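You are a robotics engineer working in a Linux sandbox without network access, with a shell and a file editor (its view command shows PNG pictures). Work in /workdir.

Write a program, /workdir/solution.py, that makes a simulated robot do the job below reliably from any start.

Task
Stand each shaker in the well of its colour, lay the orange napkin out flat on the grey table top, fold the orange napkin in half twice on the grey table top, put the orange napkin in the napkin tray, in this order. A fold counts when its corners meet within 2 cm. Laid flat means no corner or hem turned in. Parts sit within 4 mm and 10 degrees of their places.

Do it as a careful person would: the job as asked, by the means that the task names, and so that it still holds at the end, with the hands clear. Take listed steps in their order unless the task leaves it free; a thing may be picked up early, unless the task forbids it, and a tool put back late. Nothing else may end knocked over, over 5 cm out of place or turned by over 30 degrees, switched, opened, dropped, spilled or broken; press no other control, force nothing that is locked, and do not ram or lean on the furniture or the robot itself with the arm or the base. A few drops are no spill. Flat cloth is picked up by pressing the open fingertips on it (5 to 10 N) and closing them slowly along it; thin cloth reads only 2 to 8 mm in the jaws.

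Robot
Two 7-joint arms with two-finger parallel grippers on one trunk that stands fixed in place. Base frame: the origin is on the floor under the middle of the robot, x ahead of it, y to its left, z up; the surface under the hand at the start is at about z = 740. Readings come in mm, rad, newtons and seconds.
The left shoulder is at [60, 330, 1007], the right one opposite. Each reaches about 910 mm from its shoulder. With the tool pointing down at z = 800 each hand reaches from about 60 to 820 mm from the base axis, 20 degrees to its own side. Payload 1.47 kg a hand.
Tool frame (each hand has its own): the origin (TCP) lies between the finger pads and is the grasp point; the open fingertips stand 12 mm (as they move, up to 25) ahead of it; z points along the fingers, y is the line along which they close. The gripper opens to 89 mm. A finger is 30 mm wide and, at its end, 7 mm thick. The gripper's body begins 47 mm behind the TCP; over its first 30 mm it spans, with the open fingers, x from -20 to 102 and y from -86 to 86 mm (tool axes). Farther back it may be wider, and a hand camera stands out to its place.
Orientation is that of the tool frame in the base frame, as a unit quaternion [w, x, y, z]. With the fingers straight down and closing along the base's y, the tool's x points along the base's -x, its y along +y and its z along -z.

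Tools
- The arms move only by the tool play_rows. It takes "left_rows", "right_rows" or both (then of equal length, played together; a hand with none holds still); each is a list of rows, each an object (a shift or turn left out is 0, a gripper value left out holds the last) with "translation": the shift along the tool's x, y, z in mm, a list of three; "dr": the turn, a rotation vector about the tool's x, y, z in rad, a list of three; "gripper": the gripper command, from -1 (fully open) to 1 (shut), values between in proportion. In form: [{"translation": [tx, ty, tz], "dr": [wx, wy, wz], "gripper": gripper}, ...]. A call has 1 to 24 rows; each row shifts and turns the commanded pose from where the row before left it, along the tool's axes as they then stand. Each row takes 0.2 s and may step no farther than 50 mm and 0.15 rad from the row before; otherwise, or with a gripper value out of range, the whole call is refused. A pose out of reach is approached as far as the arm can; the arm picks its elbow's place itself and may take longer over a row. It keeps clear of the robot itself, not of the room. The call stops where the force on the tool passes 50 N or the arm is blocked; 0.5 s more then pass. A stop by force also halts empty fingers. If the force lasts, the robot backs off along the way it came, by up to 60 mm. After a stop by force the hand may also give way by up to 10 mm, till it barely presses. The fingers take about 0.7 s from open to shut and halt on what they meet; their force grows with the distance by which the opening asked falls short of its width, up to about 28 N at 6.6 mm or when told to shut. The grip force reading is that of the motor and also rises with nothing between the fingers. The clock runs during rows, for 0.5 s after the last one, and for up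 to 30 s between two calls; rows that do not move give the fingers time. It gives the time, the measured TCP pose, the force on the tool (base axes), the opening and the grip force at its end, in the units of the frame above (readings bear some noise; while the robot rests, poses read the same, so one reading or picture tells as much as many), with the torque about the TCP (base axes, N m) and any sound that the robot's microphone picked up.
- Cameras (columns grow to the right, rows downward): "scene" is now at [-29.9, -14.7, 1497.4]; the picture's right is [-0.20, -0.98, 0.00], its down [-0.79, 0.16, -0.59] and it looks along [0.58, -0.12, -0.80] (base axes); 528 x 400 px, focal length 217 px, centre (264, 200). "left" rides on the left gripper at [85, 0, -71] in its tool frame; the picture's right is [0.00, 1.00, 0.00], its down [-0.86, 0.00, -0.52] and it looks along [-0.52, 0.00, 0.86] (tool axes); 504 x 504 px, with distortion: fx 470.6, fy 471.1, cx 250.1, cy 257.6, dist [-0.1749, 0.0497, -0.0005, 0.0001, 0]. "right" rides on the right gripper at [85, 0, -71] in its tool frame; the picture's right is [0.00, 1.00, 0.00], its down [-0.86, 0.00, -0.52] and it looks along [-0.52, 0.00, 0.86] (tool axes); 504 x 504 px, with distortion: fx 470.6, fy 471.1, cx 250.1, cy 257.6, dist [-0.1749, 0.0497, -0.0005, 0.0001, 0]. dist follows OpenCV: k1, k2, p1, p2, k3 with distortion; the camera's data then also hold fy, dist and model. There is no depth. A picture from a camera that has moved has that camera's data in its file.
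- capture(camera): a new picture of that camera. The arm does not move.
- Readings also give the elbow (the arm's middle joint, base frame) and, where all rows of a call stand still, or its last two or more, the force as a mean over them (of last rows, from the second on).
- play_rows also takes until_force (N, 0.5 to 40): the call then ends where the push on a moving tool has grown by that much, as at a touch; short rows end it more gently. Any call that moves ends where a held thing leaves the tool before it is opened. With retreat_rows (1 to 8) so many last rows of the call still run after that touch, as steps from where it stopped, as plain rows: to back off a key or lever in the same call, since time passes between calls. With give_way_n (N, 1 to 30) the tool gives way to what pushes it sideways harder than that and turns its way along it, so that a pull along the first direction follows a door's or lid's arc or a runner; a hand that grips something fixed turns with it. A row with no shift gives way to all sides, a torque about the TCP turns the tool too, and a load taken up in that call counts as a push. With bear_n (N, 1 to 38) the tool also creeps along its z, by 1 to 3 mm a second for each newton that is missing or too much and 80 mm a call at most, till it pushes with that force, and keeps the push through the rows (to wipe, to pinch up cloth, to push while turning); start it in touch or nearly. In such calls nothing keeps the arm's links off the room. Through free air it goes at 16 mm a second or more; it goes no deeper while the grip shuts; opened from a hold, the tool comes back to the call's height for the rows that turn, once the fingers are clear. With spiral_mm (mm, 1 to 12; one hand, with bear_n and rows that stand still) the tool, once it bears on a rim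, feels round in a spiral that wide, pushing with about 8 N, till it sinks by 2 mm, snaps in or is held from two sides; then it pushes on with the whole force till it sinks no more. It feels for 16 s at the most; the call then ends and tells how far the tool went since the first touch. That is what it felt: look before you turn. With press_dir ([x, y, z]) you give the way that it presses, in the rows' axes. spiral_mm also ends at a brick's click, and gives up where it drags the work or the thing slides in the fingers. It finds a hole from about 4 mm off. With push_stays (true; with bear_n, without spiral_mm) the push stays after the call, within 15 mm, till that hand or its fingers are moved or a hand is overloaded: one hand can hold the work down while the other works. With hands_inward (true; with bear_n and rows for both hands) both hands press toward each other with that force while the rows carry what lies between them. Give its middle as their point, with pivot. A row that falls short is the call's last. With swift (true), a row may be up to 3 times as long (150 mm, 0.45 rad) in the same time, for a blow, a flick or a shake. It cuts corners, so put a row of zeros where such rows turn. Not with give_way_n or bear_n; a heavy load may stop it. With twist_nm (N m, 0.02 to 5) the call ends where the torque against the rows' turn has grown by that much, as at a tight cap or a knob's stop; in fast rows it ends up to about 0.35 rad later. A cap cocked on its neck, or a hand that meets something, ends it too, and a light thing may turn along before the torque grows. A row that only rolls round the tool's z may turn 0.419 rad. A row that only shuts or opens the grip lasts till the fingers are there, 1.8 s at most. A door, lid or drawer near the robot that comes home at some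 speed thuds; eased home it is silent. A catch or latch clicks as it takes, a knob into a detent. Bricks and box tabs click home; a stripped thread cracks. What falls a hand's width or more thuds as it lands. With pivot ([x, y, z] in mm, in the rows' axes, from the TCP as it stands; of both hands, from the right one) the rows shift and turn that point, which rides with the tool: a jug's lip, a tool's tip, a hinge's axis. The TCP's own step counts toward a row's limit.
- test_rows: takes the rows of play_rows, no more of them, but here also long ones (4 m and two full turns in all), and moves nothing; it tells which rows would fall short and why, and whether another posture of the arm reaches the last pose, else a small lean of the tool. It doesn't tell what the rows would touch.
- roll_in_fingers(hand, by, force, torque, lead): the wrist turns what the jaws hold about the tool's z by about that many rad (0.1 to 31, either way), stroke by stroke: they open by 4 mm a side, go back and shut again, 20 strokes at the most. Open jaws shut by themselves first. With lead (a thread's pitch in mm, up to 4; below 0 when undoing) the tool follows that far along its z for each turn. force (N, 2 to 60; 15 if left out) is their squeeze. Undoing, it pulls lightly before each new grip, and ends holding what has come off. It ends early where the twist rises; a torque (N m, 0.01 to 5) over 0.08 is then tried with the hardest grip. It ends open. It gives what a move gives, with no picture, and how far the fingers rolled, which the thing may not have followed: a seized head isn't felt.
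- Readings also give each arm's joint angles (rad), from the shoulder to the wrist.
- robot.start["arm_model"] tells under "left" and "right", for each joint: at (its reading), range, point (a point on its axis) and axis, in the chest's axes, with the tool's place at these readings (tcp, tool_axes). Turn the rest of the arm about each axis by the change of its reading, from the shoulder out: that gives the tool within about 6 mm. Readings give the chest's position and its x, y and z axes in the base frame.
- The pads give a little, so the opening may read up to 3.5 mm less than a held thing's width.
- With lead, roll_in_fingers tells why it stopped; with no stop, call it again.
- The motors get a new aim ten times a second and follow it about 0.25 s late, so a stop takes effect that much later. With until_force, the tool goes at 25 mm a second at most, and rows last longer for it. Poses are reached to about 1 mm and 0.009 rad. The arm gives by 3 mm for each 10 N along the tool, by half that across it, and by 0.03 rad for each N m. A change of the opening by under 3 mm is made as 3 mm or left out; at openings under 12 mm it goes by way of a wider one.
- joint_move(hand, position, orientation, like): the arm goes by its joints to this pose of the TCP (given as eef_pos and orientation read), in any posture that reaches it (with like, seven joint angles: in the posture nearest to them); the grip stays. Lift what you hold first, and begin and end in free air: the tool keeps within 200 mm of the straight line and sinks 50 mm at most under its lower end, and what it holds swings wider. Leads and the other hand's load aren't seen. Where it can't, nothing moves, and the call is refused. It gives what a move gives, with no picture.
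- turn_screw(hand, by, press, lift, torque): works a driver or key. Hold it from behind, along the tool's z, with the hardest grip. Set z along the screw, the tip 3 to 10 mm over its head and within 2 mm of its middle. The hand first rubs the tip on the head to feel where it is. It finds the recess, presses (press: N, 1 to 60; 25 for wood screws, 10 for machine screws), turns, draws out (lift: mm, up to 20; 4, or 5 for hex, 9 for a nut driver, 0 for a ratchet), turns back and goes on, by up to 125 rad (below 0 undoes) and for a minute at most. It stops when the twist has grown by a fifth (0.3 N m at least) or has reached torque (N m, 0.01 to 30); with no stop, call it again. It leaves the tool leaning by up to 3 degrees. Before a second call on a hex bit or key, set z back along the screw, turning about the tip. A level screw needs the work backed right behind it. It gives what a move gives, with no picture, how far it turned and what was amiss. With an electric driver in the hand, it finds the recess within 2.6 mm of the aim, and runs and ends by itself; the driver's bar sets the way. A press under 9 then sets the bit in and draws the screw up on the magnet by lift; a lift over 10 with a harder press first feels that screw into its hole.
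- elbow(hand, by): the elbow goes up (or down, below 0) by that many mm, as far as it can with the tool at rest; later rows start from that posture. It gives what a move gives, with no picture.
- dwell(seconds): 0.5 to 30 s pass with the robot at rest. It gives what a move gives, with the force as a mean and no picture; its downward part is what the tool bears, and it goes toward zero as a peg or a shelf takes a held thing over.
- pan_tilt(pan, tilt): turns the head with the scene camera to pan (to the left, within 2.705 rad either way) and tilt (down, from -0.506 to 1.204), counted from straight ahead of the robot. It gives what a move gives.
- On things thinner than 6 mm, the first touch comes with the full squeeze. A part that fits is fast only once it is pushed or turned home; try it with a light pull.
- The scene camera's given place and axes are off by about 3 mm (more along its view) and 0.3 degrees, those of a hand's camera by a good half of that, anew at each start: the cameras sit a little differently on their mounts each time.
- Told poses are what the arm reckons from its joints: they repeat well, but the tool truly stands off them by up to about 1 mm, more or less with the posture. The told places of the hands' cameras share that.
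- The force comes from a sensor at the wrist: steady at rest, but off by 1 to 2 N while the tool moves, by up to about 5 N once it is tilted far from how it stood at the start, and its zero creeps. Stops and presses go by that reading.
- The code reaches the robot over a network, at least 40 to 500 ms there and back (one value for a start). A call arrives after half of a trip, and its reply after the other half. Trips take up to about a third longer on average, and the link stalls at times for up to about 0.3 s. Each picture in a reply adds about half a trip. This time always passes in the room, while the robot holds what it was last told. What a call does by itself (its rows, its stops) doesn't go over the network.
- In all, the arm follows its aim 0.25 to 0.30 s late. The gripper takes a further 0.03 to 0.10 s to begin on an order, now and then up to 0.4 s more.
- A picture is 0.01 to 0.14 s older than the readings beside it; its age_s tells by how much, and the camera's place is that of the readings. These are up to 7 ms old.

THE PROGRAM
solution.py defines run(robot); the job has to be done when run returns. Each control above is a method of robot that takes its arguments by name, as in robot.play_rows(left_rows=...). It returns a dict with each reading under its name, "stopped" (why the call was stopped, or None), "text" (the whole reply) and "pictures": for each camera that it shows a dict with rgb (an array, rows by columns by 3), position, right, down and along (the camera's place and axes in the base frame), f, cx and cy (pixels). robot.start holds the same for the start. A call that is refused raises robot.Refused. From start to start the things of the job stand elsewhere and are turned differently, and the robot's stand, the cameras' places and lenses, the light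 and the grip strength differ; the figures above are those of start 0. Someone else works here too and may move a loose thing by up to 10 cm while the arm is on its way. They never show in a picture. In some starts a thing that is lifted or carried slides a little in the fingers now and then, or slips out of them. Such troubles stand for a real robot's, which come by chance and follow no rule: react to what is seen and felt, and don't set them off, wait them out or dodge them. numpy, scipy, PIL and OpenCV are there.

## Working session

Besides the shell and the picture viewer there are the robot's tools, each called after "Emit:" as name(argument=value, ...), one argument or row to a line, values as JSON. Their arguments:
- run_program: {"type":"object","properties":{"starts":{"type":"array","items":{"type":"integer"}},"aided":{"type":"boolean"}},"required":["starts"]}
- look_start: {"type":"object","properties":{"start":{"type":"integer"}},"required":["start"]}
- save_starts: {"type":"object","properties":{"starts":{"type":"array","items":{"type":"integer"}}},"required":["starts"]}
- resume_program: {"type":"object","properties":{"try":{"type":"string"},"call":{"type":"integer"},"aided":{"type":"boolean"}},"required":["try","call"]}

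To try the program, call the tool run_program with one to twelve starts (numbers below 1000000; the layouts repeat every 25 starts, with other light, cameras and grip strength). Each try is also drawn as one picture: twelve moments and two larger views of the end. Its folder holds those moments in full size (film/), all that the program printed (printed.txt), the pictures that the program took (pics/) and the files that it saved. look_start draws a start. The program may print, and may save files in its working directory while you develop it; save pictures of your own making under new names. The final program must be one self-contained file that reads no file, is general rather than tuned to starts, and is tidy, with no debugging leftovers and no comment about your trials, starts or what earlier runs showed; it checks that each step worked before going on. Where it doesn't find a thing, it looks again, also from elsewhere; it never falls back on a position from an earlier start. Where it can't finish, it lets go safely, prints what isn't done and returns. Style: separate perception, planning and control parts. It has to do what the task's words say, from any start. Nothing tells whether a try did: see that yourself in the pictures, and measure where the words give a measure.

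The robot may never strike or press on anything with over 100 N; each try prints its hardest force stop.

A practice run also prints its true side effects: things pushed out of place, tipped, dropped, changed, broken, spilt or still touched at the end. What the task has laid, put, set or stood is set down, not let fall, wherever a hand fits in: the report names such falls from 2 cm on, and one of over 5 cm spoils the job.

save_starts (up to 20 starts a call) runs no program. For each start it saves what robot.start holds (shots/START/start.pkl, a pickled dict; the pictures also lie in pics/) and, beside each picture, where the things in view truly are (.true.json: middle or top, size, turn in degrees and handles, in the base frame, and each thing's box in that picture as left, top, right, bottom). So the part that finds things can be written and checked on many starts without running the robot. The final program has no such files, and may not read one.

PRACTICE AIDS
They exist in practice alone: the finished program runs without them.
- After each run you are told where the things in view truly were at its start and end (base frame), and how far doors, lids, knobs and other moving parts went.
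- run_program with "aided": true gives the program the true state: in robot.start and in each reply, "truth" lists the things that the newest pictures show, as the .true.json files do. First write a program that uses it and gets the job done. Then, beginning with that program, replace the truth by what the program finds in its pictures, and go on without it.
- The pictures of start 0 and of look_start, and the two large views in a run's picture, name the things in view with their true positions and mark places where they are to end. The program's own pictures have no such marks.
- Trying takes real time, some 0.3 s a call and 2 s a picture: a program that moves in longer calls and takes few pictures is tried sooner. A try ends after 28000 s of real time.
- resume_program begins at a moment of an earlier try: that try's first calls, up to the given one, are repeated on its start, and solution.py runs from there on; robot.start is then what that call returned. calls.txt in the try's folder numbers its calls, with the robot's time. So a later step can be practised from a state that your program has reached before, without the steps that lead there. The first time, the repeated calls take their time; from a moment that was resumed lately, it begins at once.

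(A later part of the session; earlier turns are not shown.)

```bash
cd /workdir && cat src/c_napkin.py src/h_cloth.py | head -c 29500
```

```text
# ---- napkin ------------------------------------------------------------------------------------------

@dataclass
class Corner:
    """A tip of the napkin's outline, so many mm along that outline."""
    tip: np.ndarray
    outward: np.ndarray
    along: int
    sharpness: float = 0.0      # 1 where two straight hems meet squarely; a fold is rounded
    bared: float = 30.0         # how far both hems run straight from the tip
    doubt: float = 2.0          # minus the logarithm of the chance that it is one of the cloth's own corners


def fit_line(points):
    """A point and the direction of the straight line through these points, strays being left out."""
    weight = np.ones(len(points))
    for scale in (8.0, 4.0, 2.0, 2.0):
        middle = np.average(points, axis=0, weights=weight)
        way = np.linalg.svd((points - middle) * np.sqrt(weight)[:, None], full_matrices=False)[2][0]
        weight = 1 / (1 + ((points - middle) @ left_of(way) / scale) ** 2)
    return middle, way


def crossing_of(first, second):
    (a, u), (b, v) = first, second
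    return a + u * np.linalg.lstsq(np.column_stack([u, -v]), b - a, rcond=None)[0][0]


class Napkin:
    """The napkin as one picture shows it from above."""

    def __init__(self, picture, grid, z):
        self.grid, self.z, self.eye = grid, z, picture.place
        self.colours, seen = picture.top_view(grid, z)
        mask = ndimage.binary_closing(orange_mask(self.colours) & seen, iterations=1)
        labels, count = ndimage.label(ndimage.binary_opening(mask, iterations=int(5 / grid.step)))
        sizes = np.bincount(labels.ravel())[1:] * grid.step ** 2
        if count == 0 or sizes.max() < 600:
            raise Trouble("the napkin is not in view")
        body = labels == 1 + sizes.argmax()
        self.mask = ndimage.binary_fill_holes(ndimage.binary_dilation(body, iterations=int(12 / grid.step), mask=mask))
        self.spread = self.mask.sum() * (grid.step / NAPKIN_SIDE) ** 2      # the share of it that shows
        self.centre = grid.xy[self.mask].mean(0)
        self.in_view = ndimage.minimum_filter(seen, int(12 / grid.step), mode="constant")
        self.cut_off = bool((self.mask & ~self.in_view).any())
        self.outline = self._outline()
        self.corners = self._corners()
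        self.quad = self._quad()

    def _outline(self):
        """The outline, anticlockwise, with a point every mm."""
        contours, _ = cv2.findContours(self.mask.astype(np.uint8), cv2.RETR_EXTERNAL, cv2.CHAIN_APPROX_NONE)
        points = self.grid.place(max(contours, key=len)[:, 0, ::-1])
        points = ndimage.gaussian_filter1d(points, 1.0, axis=0, mode="wrap")
        if cv2.contourArea(points.astype(np.float32), oriented=True) < 0:
            points = points[::-1]
        lengths = np.concatenate([[0], np.cumsum(np.linalg.norm(np.diff(points, axis=0), axis=1))])
        return np.column_stack([np.interp(np.arange(0, lengths[-1]), lengths, points[:, k]) for k in range(2)])

    def _openings(self, reach):
        """The angle of the outline at each point, measured to the points so far before and after it."""
        before, after = (np.roll(self.outline, shift, 0) - self.outline for shift in (reach, -reach))
        return (np.arctan2(before[:, 1], before[:, 0]) - np.arctan2(after[:, 1], after[:, 0])) % (2 * math.pi)

    def _tips(self, reach, spacing):
        opening = self._openings(reach)
        tips = np.flatnonzero((opening == ndimage.minimum_filter1d(opening, spacing, mode="wrap")) & (opening < math.radians(132)))
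        return [int(index) for index in tips if self.grid.read(self.in_view, self.outline[index], order=0)]

    def _sharp_corner(self, index):
        """The corner in which two straight stretches of the outline meet here, or None."""
        points = np.roll(self.outline, -index, 0)
        legs = [points[sign * np.arange(4, 19)] for sign in (-1, 1)]
        lines = [(middle, way * np.sign(way @ (middle - points[0]))) for middle, way in map(fit_line, legs)]
        angle = math.acos(np.clip(lines[0][1] @ lines[1][1], -1, 1))
        if not math.radians(40) < angle < math.radians(135):
            return None
        tip = crossing_of(*lines)
        bluntness = max(norm(tip - points[0]) * math.tan(angle / 2) - 1.5, 0)
        bend = max(np.abs((leg - middle) @ left_of(way)).max() for leg, (middle, way) in zip(legs, lines))
        sharpness = math.exp(-((angle - math.pi / 2) / 0.45) ** 2 - (bluntness / 1.8) ** 2 - max(bend - 0.4, 0) ** 2)
        strays = [np.abs((points[sign * np.arange(4, 60)] - middle) @ left_of(way)) for sign, (middle, way) in zip((-1, 1), lines)]
        bared = 4.0 + np.argmax(np.append(np.maximum(*strays) > 5.0, True))
        return Corner(tip, -unit(lines[0][1] + lines[1][1]), index, sharpness, bared) if sharpness > 0.25 else None

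    def blunt_corner(self, index):
        """Any point of the outline, taken as a corner."""
        points = np.roll(self.outline, -index, 0)
        return Corner(points[0], -left_of(unit(points[45] - points[-45])), index)

    def _corners(self):
        """Sharp and blunt tips; the cloth's own corners tend to be sharp, pointed and far from its middle."""
        corners = list(filter(None, map(self._sharp_corner, self._tips(12, 21))))
        corners += [self.blunt_corner(index) for index in self._tips(45, 61)
                    if all(norm(self.outline[index] - corner.tip) > 22.0 for corner in corners)]
        opening = self._openings(45)
        for corner in corners:
            odds = 2.0 + 2.4 * corner.sharpness ** 3 + max(norm(corner.tip - self.centre) - 120.0, 0.0) / 53.0 - 1.4 * opening[corner.along]
            corner.doubt = math.log1p(math.exp(-odds))
        return corners

    def hem_between(self, first, second):
        """The outline from one corner on to another."""
        return np.roll(self.outline, -first.along, 0)[:(second.along - first.along) % len(self.outline)]

    def _quad(self):
        """The four straight lines that follow the outline best, away from its corners; side 0 faces the robot."""
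        box = cv2.boxPoints(cv2.minAreaRect(self.outline.astype(np.float32))).astype(float)
        box = Quad(box[np.argsort([azimuth(corner - box.mean(0)) for corner in box])])
        offsets = self.outline - box.corners[:, None]
        depths = np.array([offset @ left_of(unit(side)) for offset, side in zip(offsets, box.sides)])
        lines = []
        for k, side in enumerate(box.sides):
            share = offsets[k] @ side / (side @ side)
            points = self.outline[(depths.argmin(0) == k) & (np.abs(share - 0.5) < 0.42)]
            lines.append(fit_line(points) if len(points) > 20 else (box.corners[k], unit(side)))
        return Quad(np.array([crossing_of(lines[k - 1], lines[k]) for k in range(4)])).facing(heading(math.pi))

    def corner_gaps(self):
        """How far the cloth stays short of each corner of its quad."""
        return np.linalg.norm(self.outline - self.quad.corners[:, None], axis=-1).min(1)

    def dents(self):
        """How far the hems stray from the quad in the quarter round each corner, the corner itself left out."""
        depths = np.min([(self.outline - corner) @ left_of(unit(side)) for corner, side in zip(self.quad.corners, self.quad.sides)], axis=0)
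        distances = np.linalg.norm(self.outline - self.quad.corners[:, None], axis=-1)
        return np.array([np.abs(depths[(distances.argmin(0) == k) & (distances[k] > 30.0)]).max(initial=0.0) for k in range(4)])

    def rumpling(self):
        """The area, in square mm, over which shading shows ridges or edges inside the outline."""
        grey = np.log(self.colours[..., 0] + 0.02)
        weight = ndimage.binary_erosion(self.mask, iterations=2).astype(np.float32)
        fine, coarse = (cv2.GaussianBlur(grey * weight, (0, 0), sigma / self.grid.step)
                        / (cv2.GaussianBlur(weight, (0, 0), sigma / self.grid.step) + 1e-6) for sigma in (1.0, 5.0))
        inside = ndimage.binary_erosion(self.mask, iterations=int(7 / self.grid.step))
        return float((inside & (np.abs(fine - coarse) > 0.05)).sum() * self.grid.step ** 2)

    def is_unmoved(self, picture):
        """Whether a later picture, which may show only a part of it, agrees with this one."""
        colours, seen = picture.top_view(self.grid, self.z)
        seen &= np.linalg.norm(self.grid.xy - picture.place[:2], axis=-1) < 220.0
        orange = ndimage.binary_closing(orange_mask(colours), iterations=2)
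        differs = ndimage.binary_opening((orange != self.mask) & seen & self.in_view, iterations=int(5 / self.grid.step))
        return differs.sum() * self.grid.step ** 2 < 500.0


def corner_flaws(views, quad):
    """How far each corner of a quad is turned in and how high it stands, by its shift between two slanted views."""
    diagonals = np.array([quad.diagonal(k) for k in range(4)])
    gaps, slants = [], []
    for view in views:
        corners = view.quad.facing(-left_of(quad.sides[0])).corners
        gaps.append((corners * diagonals).sum(1) - (view.outline @ diagonals.T).max(0))
        slants.append(((corners - view.eye[:2]) * diagonals).sum(1) / (view.eye[2] - TABLE_Z))
    heights = np.maximum((gaps[1] - gaps[0]) / (slants[0] - slants[1]), 0.0)
    return np.mean(gaps + heights * slants, axis=0), heights


def hem_crossing(picture, quad, k, z):
    """Where the two hems at a corner of a quad would meet, as a close picture shows them."""
    close = Napkin(picture, Grid.around(quad.corners[k], 130, 1.0), z)
    offsets = close.outline[close.grid.read(close.in_view, close.outline, order=0) > 0] - quad.corners[k]
    lines = []
    for way in (unit(quad.sides[k]), -unit(quad.sides[k - 1])):
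        along, across = offsets @ way, offsets @ left_of(way)
        hem = (along > 40.0) & (along < 115.0) & (np.abs(across) < 28.0)
        if hem.sum() < 20:
            raise Trouble("the napkin has been moved")
        lines.append((quad.corners[k] + np.median(across[hem]) * left_of(way), way))
    return crossing_of(*lines)


def corner_shift(picture, quad, numbers, z):
    """How far these corners of a quad have moved, as a close picture shows them; zero if it shows none."""
    close = Napkin(picture, Grid.around(quad.corners[numbers].mean(0), 120, 0.8), z)
    shifts = [corner.tip - quad.corners[k] for corner in close.corners for k in numbers
              if corner.sharpness and norm(corner.tip - quad.corners[k]) < 35 and corner.outward @ quad.diagonal(k) > 0.85]
    return np.mean(shifts, axis=0) if shifts else np.zeros(2)


def trailing_angle(picture, pinch, ahead):
    """By how much the napkin that trails behind a pinch is turned from this direction; zero if too little of it shows."""
    grid = Grid.around(pinch, 190, 2.0)
    colours, seen = picture.top_view(grid, TABLE_Z + 8.0)
    offsets = pinch - grid.xy[ndimage.binary_opening(orange_mask(colours) & seen, iterations=3)]
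    distances = np.linalg.norm(offsets, axis=1)
    tail = offsets[(distances > 80.0) & (distances < 190.0) & (offsets @ ahead > 0.2 * distances)]
    return wrap(azimuth(tail.mean(0)) - azimuth(ahead)) if len(tail) * grid.step ** 2 > 2500.0 else 0.0


def find_napkin(pictures):
    """The middle of the largest orange patch on the table, or None."""
    colours, seen = mosaic(pictures, SURVEY_GRID, TABLE_Z + 10)
    labels, count = ndimage.label(ndimage.binary_opening(orange_mask(colours) & seen, iterations=6))
    if count == 0:
        return None
    return SURVEY_GRID.xy[labels == 1 + np.bincount(labels.ravel())[1:].argmax()].mean(0)


def without_camera_error(quads, yaws):
    """A quad from two views at different yaws: the error of the camera's mount turns with the yaw and drops out."""
    first, second = quads[0], quads[1].facing(-left_of(quads[0].sides[0]))
    seen = [quad.centre @ [1, 1j] for quad in (first, second)]
    turns = np.exp(1j * np.array(yaws))
    centre = (seen[0] * turns[1] - seen[1] * turns[0]) / (turns[1] - turns[0])
    return Quad((first.corners - first.centre + second.corners - second.centre) / 2 + [centre.real, centre.imag])


def bare_table(pictures, table, slabs, before):
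    """For each cell of the survey grid, how far it lies inside the bare table top; under the napkin it is as before."""
    grid = SURVEY_GRID
    colours, seen = mosaic(pictures, grid, TABLE_Z)
    colours = cv2.GaussianBlur(colours, (0, 0), 1.0)
    _, saturation, value = hsv(colours)
    grey = (saturation < 0.2) & (value > 0.35 * np.median(value[seen]))
    cloth = ndimage.binary_fill_holes(ndimage.binary_opening(orange_mask(colours), iterations=3))
    taken = ndimage.binary_opening(np.where(ndimage.binary_dilation(cloth, iterations=8), before < 0, seen & ~grey))
    taken |= ndimage.binary_opening(~seen, iterations=12) | (table.margin(grid.xy) < 0)
    for slab in slabs:
        taken |= slab.distance(grid.xy) < 2.0
    return (ndimage.distance_transform_edt(~taken) - ndimage.distance_transform_edt(taken)) * grid.step




# ---- napkin ------------------------------------------------------------------------------------------

ROUNDS = 45


def look_down(arms, xy, height=500.0, yaw=0.0):
    """A picture from above this place, by the hand on its side."""
    hand = "left" if xy[1] > 0 else "right"
    place = at_height(xy - 0.1 * height * heading(yaw), TABLE_Z + height)
    arms.travel({hand: camera_pose(place, yaw), other_hand(hand): REST[other_hand(hand)]}, FULL_GAP)
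    return arms.look(hand)


def locate_tray(arms, world):
    if tray := find_tray([look_down(arms, world.tray.centre)], world.table):
        world.tray = tray
    else:
        survey(arms, world)


def view_napkin(arms, world, yaw=0.0):
    """A top view of the whole napkin; where it isn't in view, it is looked for again."""
    for height in (500.0, 530.0, 560.0, 560.0):
        z = TABLE_Z + world.floor(world.napkin) + 1.5 + 2.5 * world.folds
        try:
            napkin = Napkin(look_down(arms, world.napkin, height, yaw), Grid.around(world.napkin, 290, 1.0), z)
        except Trouble:
            survey(arms, world)
            continue
        world.napkin = napkin.outline.min(0) / 2 + napkin.outline.max(0) / 2
        if not napkin.cut_off:
            return napkin
    raise Trouble("the napkin is not wholly in view")


def measure_napkin(arms, world):
    """A top view of the napkin, and its quad free of the camera's error."""
    yaws = (-0.9, 0.9)
    centre, views = world.napkin, []
    for yaw in yaws:
        world.napkin = centre
        views.append(view_napkin(arms, world, yaw=yaw))
    if norm(views[0].centre - views[1].centre) > 9.0:
        raise Trouble("the napkin has been moved")
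    return views[1], without_camera_error([view.quad for view in views], yaws)


def take_corner(arms, world, napkin, hand, corner, yaw, drawing=False):
    """Pinch one layer at a corner, after a close look at it. Returns how far in from the tip it is held."""
    kind = "top layer" if world.folds or napkin.spread > 0.8 else "all layers"
    for _ in range(3):
        arms.hover({hand: edge_pinch(corner.tip, corner.outward, yaw, TIP_PINCHES[kind], 1)})
        close = Napkin(arms.look(hand), Grid.around(corner.tip, 90, 0.7), napkin.z)
        seen = [c for c in close.corners if norm(c.tip - corner.tip) < 45 and c.outward @ corner.outward > 0.7]
        corner = max(seen, key=lambda c: c.sharpness - norm(c.tip - corner.tip) / 100, default=corner)
        if np.linalg.norm(close.outline - corner.tip, axis=1).min() > 12.0:
            raise Trouble("the napkin's corner is not where it lay")
        pinch = edge_pinch(corner.tip, corner.outward, closing_yaw(corner.outward, yaw), TIP_PINCHES[kind], 1, drawing)
        if pinch_cost(world, hand, pinch.start, pinch.yaw) == math.inf:
            raise Trouble("the napkin's corner cannot be taken where it now lies")
        arms.touch_down({hand: pinch}, world.floor(pinch.start))
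        arms.rub({hand: pinch}, 8.0)
        if arms.holds_cloth(hand, 1.3):
            arms.lift(8.0, hand)
            return TIP_PINCHES[kind][1]
        arms.rub({hand: pinch.reverse()}, 4.0)
        kind = "deeper"
    raise Trouble(f"the {hand} hand gets no hold on the napkin's corner")


def hem_poses(middle, yaw, span, height, yaws):
    """Both hands' poses at the ends of a held hem that lies square to this yaw."""
    return {hand: reaching_pose(hand, middle + SIDES[hand] * span / 2 * left_of(heading(yaw)), height, tool_frame(yaws[hand]))
            for hand in HANDS}


def pull_taut(arms, middle, yaw, span, yaws):
    """Part the hands by steps till the hem between them is taut. Returns the span at which it is just straight."""
    def tension():
        arms.move({hand: [Step(*pose), Step(rows=3)] for hand, pose in hem_poses(middle, yaw, span, 330.0, yaws).items()})
        return (arms.force("right") - arms.force("left"))[:2] @ left_of(heading(yaw)) / 2

    slack = tension()
    while span < 1.24 * NAPKIN_SIDE and all(map(arms.holds_cloth, HANDS)):
        span += 10.0
        pull = tension() - slack
        if pull > 1.2:
            return span - 2.0 - 1.5 * pull
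    return span


def hang_and_lay(arms, world, napkin, plan):
    """Take two corners, let the napkin hang from them and draw it down onto the work area."""
    area = world.work_area
    first, second = plan.corners
    world.hangs, world.tried = world.hangs + 1, [corner.tip for corner in plan.corners.values()]
    arms.make_way(second, plan.corners[first].tip)
    depths = {first: take_corner(arms, world, napkin, first, plan.corners[first], plan.yaws[first])}
    arms.carry_cloth([{first: aside_pose(arms.fingertips(first)[:2], arms.pose(first)[1], corner_point(plan.corners[second]))}], 25.0)
    depths[second] = take_corner(arms, world, napkin, second, plan.corners[second], plan.yaws[second], drawing=True)
    tips = {hand: arms.fingertips(hand)[:2] for hand in HANDS}
    away, aside = unit(tips[first] - tips[second]), arms.pose(first)[1]

    span = np.clip(norm(tips[first] - tips[second]), 180.0, 200.0)
    apart = np.clip(span - norm(tips[first] - tips[second]), 0.0, 40.0)
    start, start_yaw = (tips[first] + tips[second]) / 2, azimuth(tips["left"] - tips["right"]) - math.pi / 2
    hang = area.point(-plan.lead * 40.0)
    way = [{first: fingertip_pose(tips[first] + 0.75 * apart * away, 40.0, aside),
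            second: fingertip_pose(tips[second] - 0.25 * apart * away, 40.0, arms.pose(second)[1])}]
    for share, height in ((0.33, 170.0), (0.66, 280.0), (1.0, 330.0)):
        yaws = {hand: plan.yaws[hand] + share * (plan.laid_yaws[hand] - plan.yaws[hand]) for hand in HANDS}
        way.append(hem_poses(start + share * (hang - start), start_yaw + share * wrap(area.yaw - start_yaw), span, height, yaws))
    arms.carry_cloth(way, 30.0)
    span = pull_taut(arms, hang, area.yaw, span, plan.laid_yaws)

    is_diagonal = span > NAPKIN_SIDE
    length = NAPKIN_SIDE / math.sqrt(2) if is_diagonal else 0.5 * span + 115.0
    way = [hem_poses(area.point(plan.lead * (length - 122.0 - before)), area.yaw, span, max(height, 4.0), plan.laid_yaws)
           for before, height in laying_way(length, 65.0)]
    arms.carry_cloth(way[:1], 25.0)
    arms.carry_cloth(way[1:], 20.0)
    for hand in HANDS:
        arms.feel_down(hand, TABLE_Z + 15.0, 3.0)
    gap = max(depths.values()) + 8.0
    arms.rub({hand: Stroke(np.zeros(2), (gap / 2 + 2.0) * laid_outward(area, hand, plan.lead), plan.laid_yaws[hand], (0.0, gap))
              for hand in HANDS}, 6.0)
    arms.lift(30.0, *HANDS)
    world.laid_down(area.centre, [] if is_diagonal else [arms.fingertips(hand)[:2] for hand in HANDS])


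def inspect_corners(arms, napkin):
    """How far each corner of the open napkin is turned in and how high it stands, as seen from both sides."""
    across = -unit(napkin.quad.sides[0])
    arms.travel({hand: (at_height(napkin.centre + SIDES[hand] * 165.0 * across, TABLE_Z + 350.0), tool_frame(azimuth(SIDES[hand] * across)))
                 for hand in HANDS}, FULL_GAP)
    views = [Napkin(arms.look(hand), napkin.grid, napkin.z) for hand in HANDS]
    if any(view.cut_off or np.abs(view.quad.corners - napkin.quad.corners).max() > 14.0 for view in views):
        raise Trouble("the napkin has been moved")
    return corner_flaws(views, napkin.quad)


def bend_back(arms, hand, corner, outward, yaw):
    """Take a tip that curls up and turn it inward like a page: held upright, it is thereby bent the other way."""
    def at(depth, height, **options):
        return Step(*fingertip_pose(corner - depth * outward, height, tool_frame(yaw)), **options)

    arms.move({hand: [at(20, 30, gap=48.0), at(20, 4, rows=3), Step(gap=10.0, rows=2), Step(gap=0.0), Step()]})
    if arms.holds_cloth(hand):
        way = [at(*point) for point in BEND_WAY] + [Step(rows=4)] + [at(*point) for point in BEND_WAY[3:0:-1]]
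        arms.move({hand: way + [at(40, 44)]}, pace=14.0)
    arms.move({hand: [Step(gap=16.0), at(0, 45), at(-5, 70)]}, pace=14.0)


def touch_up(arms, world, napkin, job):
    """Work on a corner of the open napkin, after a close look at it; one that cannot be reached is left."""
    k, quad, outward = job.corner, napkin.quad, napkin.quad.diagonal(job.corner)
    cost, hand, yaw = corner_pinch(world, quad, k)
    if cost < math.inf:
        arms.make_way(other_hand(hand), quad.corners[k])
        arms.hover({hand: smoothing_stroke(quad.corners[k], outward, yaw, 0.0)})
        corner = hem_crossing(arms.look(hand), quad, k, napkin.z)
        if job.kind == "bend":
            bend_back(arms, hand, corner, outward, yaw)
        else:
            stroke = (smoothing_stroke if job.kind == "stroke" else unrolling_stroke)(corner, outward, yaw, job.gap)
            arms.touch_down({hand: stroke})
            arms.rub({hand: stroke}, 8.0)
            arms.lift(25.0, hand)
    world.touch_ups.append(job)


def slide_napkin(arms, world, napkin, hand, stroke):
    """Press the shut fingers on the napkin's leading edge and draw it along."""
    arms.make_way(other_hand(hand), min(stroke.start, stroke.end, key=lambda xy: SIDES[hand] * xy[1]))
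    arms.hover({hand: stroke})
    close = Napkin(arms.look(hand), Grid.around(stroke.start, 90, 1.0), napkin.z)
    if not close.grid.read(close.mask, stroke.start, order=0):
        raise Trouble("the napkin has been moved")
    arms.touch_down({hand: stroke}, 15.0)
    arms.rub({hand: stroke}, 6.0)
    arms.lift(25.0, hand)
    world.napkin = world.napkin + stroke.end - stroke.start


def trail_out(arms, world, hand):
    """Lay the napkin that hangs from one hand across the work area, so that it trails behind the hand."""
    area = world.work_area
    ahead = unit(area.point(-0.6, SIDES[hand]) - area.centre)
    frame = tool_frame(closing_yaw(ahead, arms.yaw(hand)))
    way = [reaching_pose(hand, area.centre + (160.0 - before) * ahead, max(height, 5.0), frame)
           for before, height in laying_way(330.0, 20.0)]
    arms.move({hand: [Step(*reaching_pose(hand, arms.fingertips(hand)[:2], 330.0, arms.pose(hand)[1]))]}, pace=30.0)
    arms.move({hand: [Step(*pose) for pose in way]}, pace=24.0)
    world.laid_down(area.centre)


def draw_out(arms, world, napkin):
    """Lift the napkin by one tip and trail it across the work area, which bares other corners."""
    plan = plan_draw(world, napkin)
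    if plan is None:
        raise Trouble("the napkin lies where no hand can take it")
    hand, tip, yaw = plan
    arms.make_way(other_hand(hand), min(tip.tip, world.work_area.point(0.0, -SIDES[hand] * 150.0), key=lambda xy: SIDES[hand] * xy[1]))
    take_corner(arms, world, napkin, hand, tip, yaw)
    trail_out(arms, world, hand)
    let_go(arms, world)


def let_go(arms, world):
    """Lay down whatever the hands still hold, and open them."""
    empty = [hand for hand in HANDS if not arms.holds_cloth(hand)]
    holding = [hand for hand in HANDS if hand not in empty]
    if empty:
        arms.set_gap(48.0, *empty)
        arms.lift(40.0, *empty)
    if len(holding) == 1 and arms.fingertips(holding[0])[2] > TABLE_Z + 35.0:
        arms.make_way(empty[0], world.work_area.point(0.0, SIDES[empty[0]] * 150.0))
        trail_out(arms, world, holding[0])
    if holding:
        arms.move({hand: [Step(arms.position(hand) - max(arms.fingertips(hand)[2] - TABLE_Z - 10.0, 0.0) * UP)] for hand in holding}, pace=20.0)
        arms.set_gap(48.0, *holding)
        arms.lift(40.0, *holding)


def open_up(arms, world, napkin):
    """Hang the napkin from two corners; while none are surely in view, it is slid about, which draws its pleats out."""
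    plan, goal = plan_spread(world, napkin), world.work_area.centre
    if not world.folds and world.slides < 2 and (plan is None or plan.doubt > SURE_PAIR and napkin.spread < 0.6):
        world.slides += 1
        if norm(goal - napkin.centre) < 60.0:
            goal = goal + 60.0 * unit(min(napkin.corners, key=lambda corner: corner.doubt, default=napkin.blunt_corner(0)).outward)
        if slide := plan_slide(world, napkin, goal):
            return slide_napkin(arms, world, napkin, *slide)
    return hang_and_lay(arms, world, napkin, plan) if plan else draw_out(arms, world, napkin)


def flatten(arms, world, napkin):
    """Take one step toward a flat napkin in the work area. Returns whether it lay so already."""
    goal = world.work_area.centre
    jobs = plan_touch_ups(world, napkin, *inspect_corners(arms, napkin)) if is_spread(napkin) else None
    cramped = any(corner_pinch(world, napkin.quad, job.corner)[0] == math.inf for job in jobs or [])
    if jobs is not None and norm(goal - napkin.centre) > (8.0 if cramped else 40.0) and (slide := plan_slide(world, napkin, goal)):
        slide_napkin(arms, world, napkin, *slide)
    elif jobs:
        for job in jobs:
            touch_up(arms, world, napkin, job)
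    elif jobs is None or wavy_corners(napkin, 8.0 + min(world.hangs, 3)).any():
        open_up(arms, world, napkin)
    else:
        return True
    return False


def come_down(arms, world, napkin, strokes):
    """Set the fingertips on the napkin where their strokes start, after a look that shows it unmoved."""
    for hand in set(HANDS) - set(strokes):
        arms.make_way(hand, napkin.centre)
    arms.hover(strokes)
    hand = next(iter(strokes))
    if not napkin.is_unmoved(arms.look(hand)):
        raise Trouble("the napkin has been moved")
    arms.touch_down(strokes, world.floor(strokes[hand].start))


def make_fold(arms, world, napkin, fold):
    """Make the first fold."""
    middle = np.mean([pinch.start for pinch in fold.pinches.values()], axis=0)
    come_down(arms, world, napkin, fold.pinches)
    arms.rub(fold.pinches, 8.0)
    if not all(map(arms.holds_cloth, HANDS)):
        arms.rub({hand: pinch.reverse() for hand, pinch in fold.pinches.items()}, 4.0)
        raise Trouble("the fingers get no hold on the line of the fold")

    ahead = heading(azimuth(fold.lead) + fold.turn)

    def poses(point, height, turn, lean=0.0):
        spin = turn_matrix(turn * UP)[:2, :2]
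        return {hand: reaching_pose(hand, point + spin @ (pinch.start - middle), height, leaned(tool_frame(pinch.yaw + turn), ahead, lean))
                for hand, pinch in fold.pinches.items()}

    way = [poses(fold.end - before * ahead, max(height, 8.0), fold.turn, fold.lean * np.interp(height, (0, 25, 55), (1, 0.67, 0)))
           for before, height in laying_way(FOLD_HANG, 50.0)]
    arms.carry_cloth([poses(middle, FOLD_HANG + 15.0, 0.0), way[0]], 20.0)
    arms.carry_cloth(way[1:], 16.0)
    leaving = [poses(fold.end + beyond * ahead, height, fold.turn, fold.lean) for beyond, height in ((28.0, 22.0), (36.0, 60.0))]
    arms.move({hand: [Step(gap=18.0), Step(rows=2), *(Step(*waypoint[hand]) for waypoint in leaving)] for hand in HANDS}, pace=10.0)
    world.napkin, world.creases, world.hangs, world.tried = fold.end - 50.0 * ahead, [ahead], 0, []


def sweep_up(arms, world, napkin, hand, pinch, thickness):
    """Take all layers at an edge of the folded napkin; in the jaws they must read this thick."""
    come_down(arms, world, napkin, {hand: pinch})
    arms.rub({hand: pinch}, 9.0)
    world.misses = 0 if arms.holds_cloth(hand, thickness) else world.misses + 1
    if world.misses:
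        arms.rub({hand: pinch.reverse()}, 4.0)
        raise Trouble("the fingers do not hold all layers of the napkin")


def flip_over(arms, world, napkin, flip):
    """Make the second fold; before the end is laid down, a look shows where the other end now lies."""
    hand = flip.hand
    sweep_up(arms, world, napkin, hand, flip.pinch, 3.5)
    arms.carry_cloth([{hand: flip.pose(*point)} for point in FLIP_RISE], 14.0)
    arms.move({hand: [Step()]})
    shift = flip.correction(corner_shift(arms.look(hand), flip.strip, [2, 3], napkin.z))
    arms.carry_cloth([{hand: (position + shift, frame)} for position, frame in (flip.pose(*point) for point in FLIP_FALL)], 14.0)
    arms.move({hand: [Step(position + shift, frame, gap, rows=2) for position, frame, gap in flip.leaving()]}, pace=10.0)
    world.napkin, world.hem_pressed = flip.strip.centre + NAPKIN_SIDE / 4 * flip.ahead, False
    world.creases.append(-flip.ahead)


def press_hem(arms, world, napkin):
    """The second fold's pinch leaves the top hem standing up: stroke it out, crease it the other way and smooth it."""
    if plan := plan_hem_press(world, napkin.quad):
        hand, outward = plan
        come_down(arms, world, napkin, {hand: outward})
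        for stroke in (outward, outward.reverse
```

```bash
cd /workdir && cat src/c_napkin.py src/h_cloth.py | tail -c +29501; cat t47.py offl.py lg3.sh last.sh
```

```text
(), outward):
            arms.rub({hand: stroke}, 6.0)
        arms.lift(40.0, hand)
    world.hem_pressed = True


def put_in_tray(arms, world, napkin, tow):
    """Slide the folded napkin over the tray's rim by its closed corner; lifted clear, it would fall open."""
    hand, twist = tow.hand, 0.0
    sweep_up(arms, world, napkin, hand, tow.pinch, 1.3)
    arms.lift(18.0, hand)
    for before in tow.stations:
        arms.carry_cloth([{hand: tow.pose(before, twist)}], 16.0)
        if before in TRAY_CHECKS:
            twist = np.clip(twist - trailing_angle(arms.look("scene"), arms.fingertips(hand)[:2], tow.ahead), -0.8, 0.8)
            arms.carry_cloth([{hand: tow.pose(before, twist)}], 16.0)
    arms.move({hand: [Step(gap=24.0), Step(rows=2)]})
    arms.lift(60.0, hand)
    world.napkin = world.tray.centre


def fold_further(arms, world):
    """Make the fold that is due."""
    napkin, quad = measure_napkin(arms, world)
    plan, make = ((plan_first_fold, make_fold), (plan_second_fold, flip_over))[world.folds]
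    if fold := plan(world, quad):
        make(arms, world, napkin, fold)
    else:
        open_up(arms, world, napkin)


def napkin_round(arms, world):
    """Look, and do what is due next for the napkin. Returns whether it lies folded in the tray."""
    if world.folds == 2 and world.hem_pressed:
        locate_tray(arms, world)
    napkin = view_napkin(arms, world)
    if is_spread(napkin):
        world.creases = []
    if not world.folds:
        if flatten(arms, world, napkin):
            fold_further(arms, world)
    elif not is_folded(napkin, world.folds, 18.0 if world.floor(napkin.centre) else 11.0):
        (open_up if world.folds == 1 else draw_out)(arms, world, napkin)
    elif world.folds == 1:
        fold_further(arms, world)
    elif not world.hem_pressed:
        press_hem(arms, world, napkin)
    elif overhang(world, napkin) > 0.0 and (tow := plan_tow(world, napkin)):
        put_in_tray(arms, world, napkin, tow)
    elif overhang(world, napkin) > 12.0:
        draw_out(arms, world, napkin)
    else:
        return True
    return False


def make_room(arms, world):
    """Choose the work area. A stand that is in the napkin's way is slid off; it is put back when the napkin is done."""
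    for _ in range(3):
        world.work_area = plan_work_area(world)
        shift = plan_stand_retreat(world)
        if shift is None:
            return
        try:
            slide_stand(arms, world, shift, 0.0)
        except Trouble as trouble:
            print(f"Trying again: {trouble}")
            free_hands(arms)
        survey(arms, world)


def do_napkin(arms, world):
    make_room(arms, world)
    for _ in range(ROUNDS):
        try:
            if napkin_round(arms, world):
                return
        except Trouble as trouble:
            print(f"Trying again: {trouble}")
            let_go(arms, world)
    raise Trouble("the napkin does not get folded and into the tray")
from surv import *
from mont import mont
ims=[]
def show(d,ks,half=75,step=0.8):
    S=surveys(d); w=World()
    for k,s in enumerate(S):
        if k>max(ks): break
        ps=load_survey(s,S[0]); SC.clear(); miss=interpret(w,ps[1:],ps[0])
        if k not in ks: continue
        print(k,s[0][-14:],miss,SC,{n:(sl.centre,round(sl.yaw,2),sl.top) for n,sl in w.lying.items()})
        for n,sl in w.lying.items():
            g=Grid.around(sl.centre,half,step); p=min(ps[1:],key=lambda p:norm(p.place[:2]-sl.centre)); col,_=p.top_view(g,TABLE_Z+18)
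            im=(np.clip(col,0,1)*255).astype(np.uint8)[::-1,::-1,::-1].copy()
            px=lambda p:(int(g.shape[1]-1-(p[1]-g.low[1])/step),int(g.shape[0]-1-(p[0]-g.low[0])/step))
            for p in sl.outline(): cv2.circle(im,px(p),0,(255,0,255),-1)
            cv2.circle(im,px(sl.point(45)),3,(0,255,0),-1)
            cv2.putText(im,d[5:8]+' '+s[0].split('/')[-1][:3],(3,12),0,.45,(255,0,0),1); ims.append(im)
if __name__=='__main__':
    show('runs/071_start34',range(1,16)); show('runs/071_start40',range(3,6)); show('runs/025_start1',range(1,5))
    mont(ims,'m0.png',7,1)
import json, glob, cv2, numpy as np, os, time
for _f in sorted(glob.glob('/workdir/src/[a-y]_*.py')): exec(compile(open(_f).read(), _f, 'exec'))
np.set_printoptions(suppress=True, precision=1, linewidth=250, legacy='1.25')
def loadpic(f,gap=89,tint=None):
    f=f[:-4] if f.endswith('.png') else f
    d=json.load(open(f+'.json')); d['rgb']=cv2.imread(f+'.png')[...,::-1]
    tool=None
    if 'scene' not in f:
        C=np.array([[0,1,0],[-0.856,0,-0.517],[-0.517,0,0.856]]); A=np.array([d['right'],d['down'],d['along']])
        R=A.T@C; tool=(np.array(d['position'])-R@CAMERA_IN_TOOL,R)
    p=Picture(d,tool,gap)
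    p.rgb/= (p.table_tint() if tint is None else tint).astype(np.float32)
    return p
def truth(s):
    T={}
    for c in ('scene','left','right'):
        for th in json.load(open(f'/workdir/shots/{s%25}/pics/000_{c}.true.json'))['things']:
            T[th['name']+('_top' if 'top' in th else '')]=th
    return T
NAMES=dict(zip(COLOURS,['paprika shaker','garlic shaker','parsley shaker','pepper shaker','sea salt shaker']))
def save(f,im):
    im=np.asarray(im)
    if im.dtype!=np.uint8: im=(np.clip(im,0,1)*255).astype(np.uint8)
    if im.ndim==3: im=im[...,::-1]
    cv2.imwrite(f,im[::-1,::-1])
def draw_napkin(n, label=''):
    im=(np.clip(n.colours,0,1)*255).astype(np.uint8)[::-1,::-1,::-1].copy()
    def px(p):
        c=(np.array(p[:2])-n.grid.low)/n.grid.step
        return int(round((n.grid.shape[1]-1-c[1]))),int(round((n.grid.shape[0]-1-c[0])))
    for p in n.outline[::4]: cv2.circle(im,px(p),0,(255,255,0),-1)
    for c in n.corners:
        cv2.line(im,px(c.tip+4*c.outward),px(c.tip+15*c.outward),(0,255,0) if c.quality>.4 else (0,0,255),1)
        cv2.putText(im,'%d'%(c.quality*100),px(c.tip+22*c.outward+[0,8]),0,0.4,(0,0,0),1)
    r0, c0 = np.array(px(n.outline.max(0) + 45))[::-1].clip(0); r1, c1 = np.array(px(n.outline.min(0) - 45))[::-1]
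    im = im[r0:r1, c0:c1].copy()
    cv2.putText(im, label, (2, 12), 0, 0.45, (255, 0, 0), 1)
    return im
def survey_pics(run):
    fs=sorted(glob.glob(f'/workdir/runs/{run}/pics/*_left.png')+glob.glob(f'/workdir/runs/{run}/pics/*_right.png'))
    fs=[f for f in fs if not os.path.basename(f).startswith('000')]
    return [loadpic(f) for f in fs[:4]]
#!/bin/bash
# compact log: top views, actions, troubles
sed -n "/${2:-plan_work_area}/,\$p" /workdir/runs/$1/log.txt | sed 's/array//g; s/, */,/g; s/  */ /g; s/(\[ */[/g; s/\])/]/g' | grep -v -E '= plan_(spread|first|second|touch)|without_camera|c\.png|> take_corner|find_tray|= survey| carry |hem_cross| rub |> bend_back|> let_go|pull_taut' | sed -E 's/ mid \[.*//; s/TouchUp\(kind=//; s/(gap=[0-9]+)\.[0-9]*/\1/; s/ call [0-9]+ \[\]$/&/; s/ sides \[.*//' | cut -c1-${3:-150}
#!/bin/bash
# last.sh nruns npics nlines: logs and last pictures of the last runs
cd /workdir; date; ds=$(ls -d runs/* | tail -${1:-1})
for d in $ds; do echo $d; sed 's/array//g; s/, */,/g; s/  */ /g; s/(\[ */[/g; s/\])/]/g' $d/log.txt | grep -v -E "= plan_|without_cam| rub " | sed -E 's/ mid \[.*//' | cut -c1-200 | tail -${3:-20}; done
python3 - ${2:-4} $ds <<'PY'
import sys,glob,cv2,numpy as np,os
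n=int(sys.argv[1]); rows=[]; W=min(n,6) if n%6==0 or n<6 else 4; S=300 if W<=4 else 250
for d in sys.argv[2:]:
    fs=[f for f in sorted(glob.glob(d+'/pics/*.png'))][-n:]
    ims=[]
    for f in fs:
        im=cv2.imread(f); im=im[70:430,72:432].copy() if im.shape[0]>450 else cv2.resize(im[130:310,174:354],(360,360),interpolation=cv2.INTER_CUBIC)
        cv2.putText(im,d[5:8]+' '+os.path.basename(f)[:-4],(3,15),0,.5,(255,0,0),1); ims.append(cv2.resize(im,(S,S),interpolation=cv2.INTER_AREA))
    while len(ims)%W: ims.append(np.zeros_like(ims[0]))
    rows+=[np.hstack(ims[i:i+W]) for i in range(0,len(ims),W)]
cv2.imwrite('m0.png',np.vstack(rows))
PY
```

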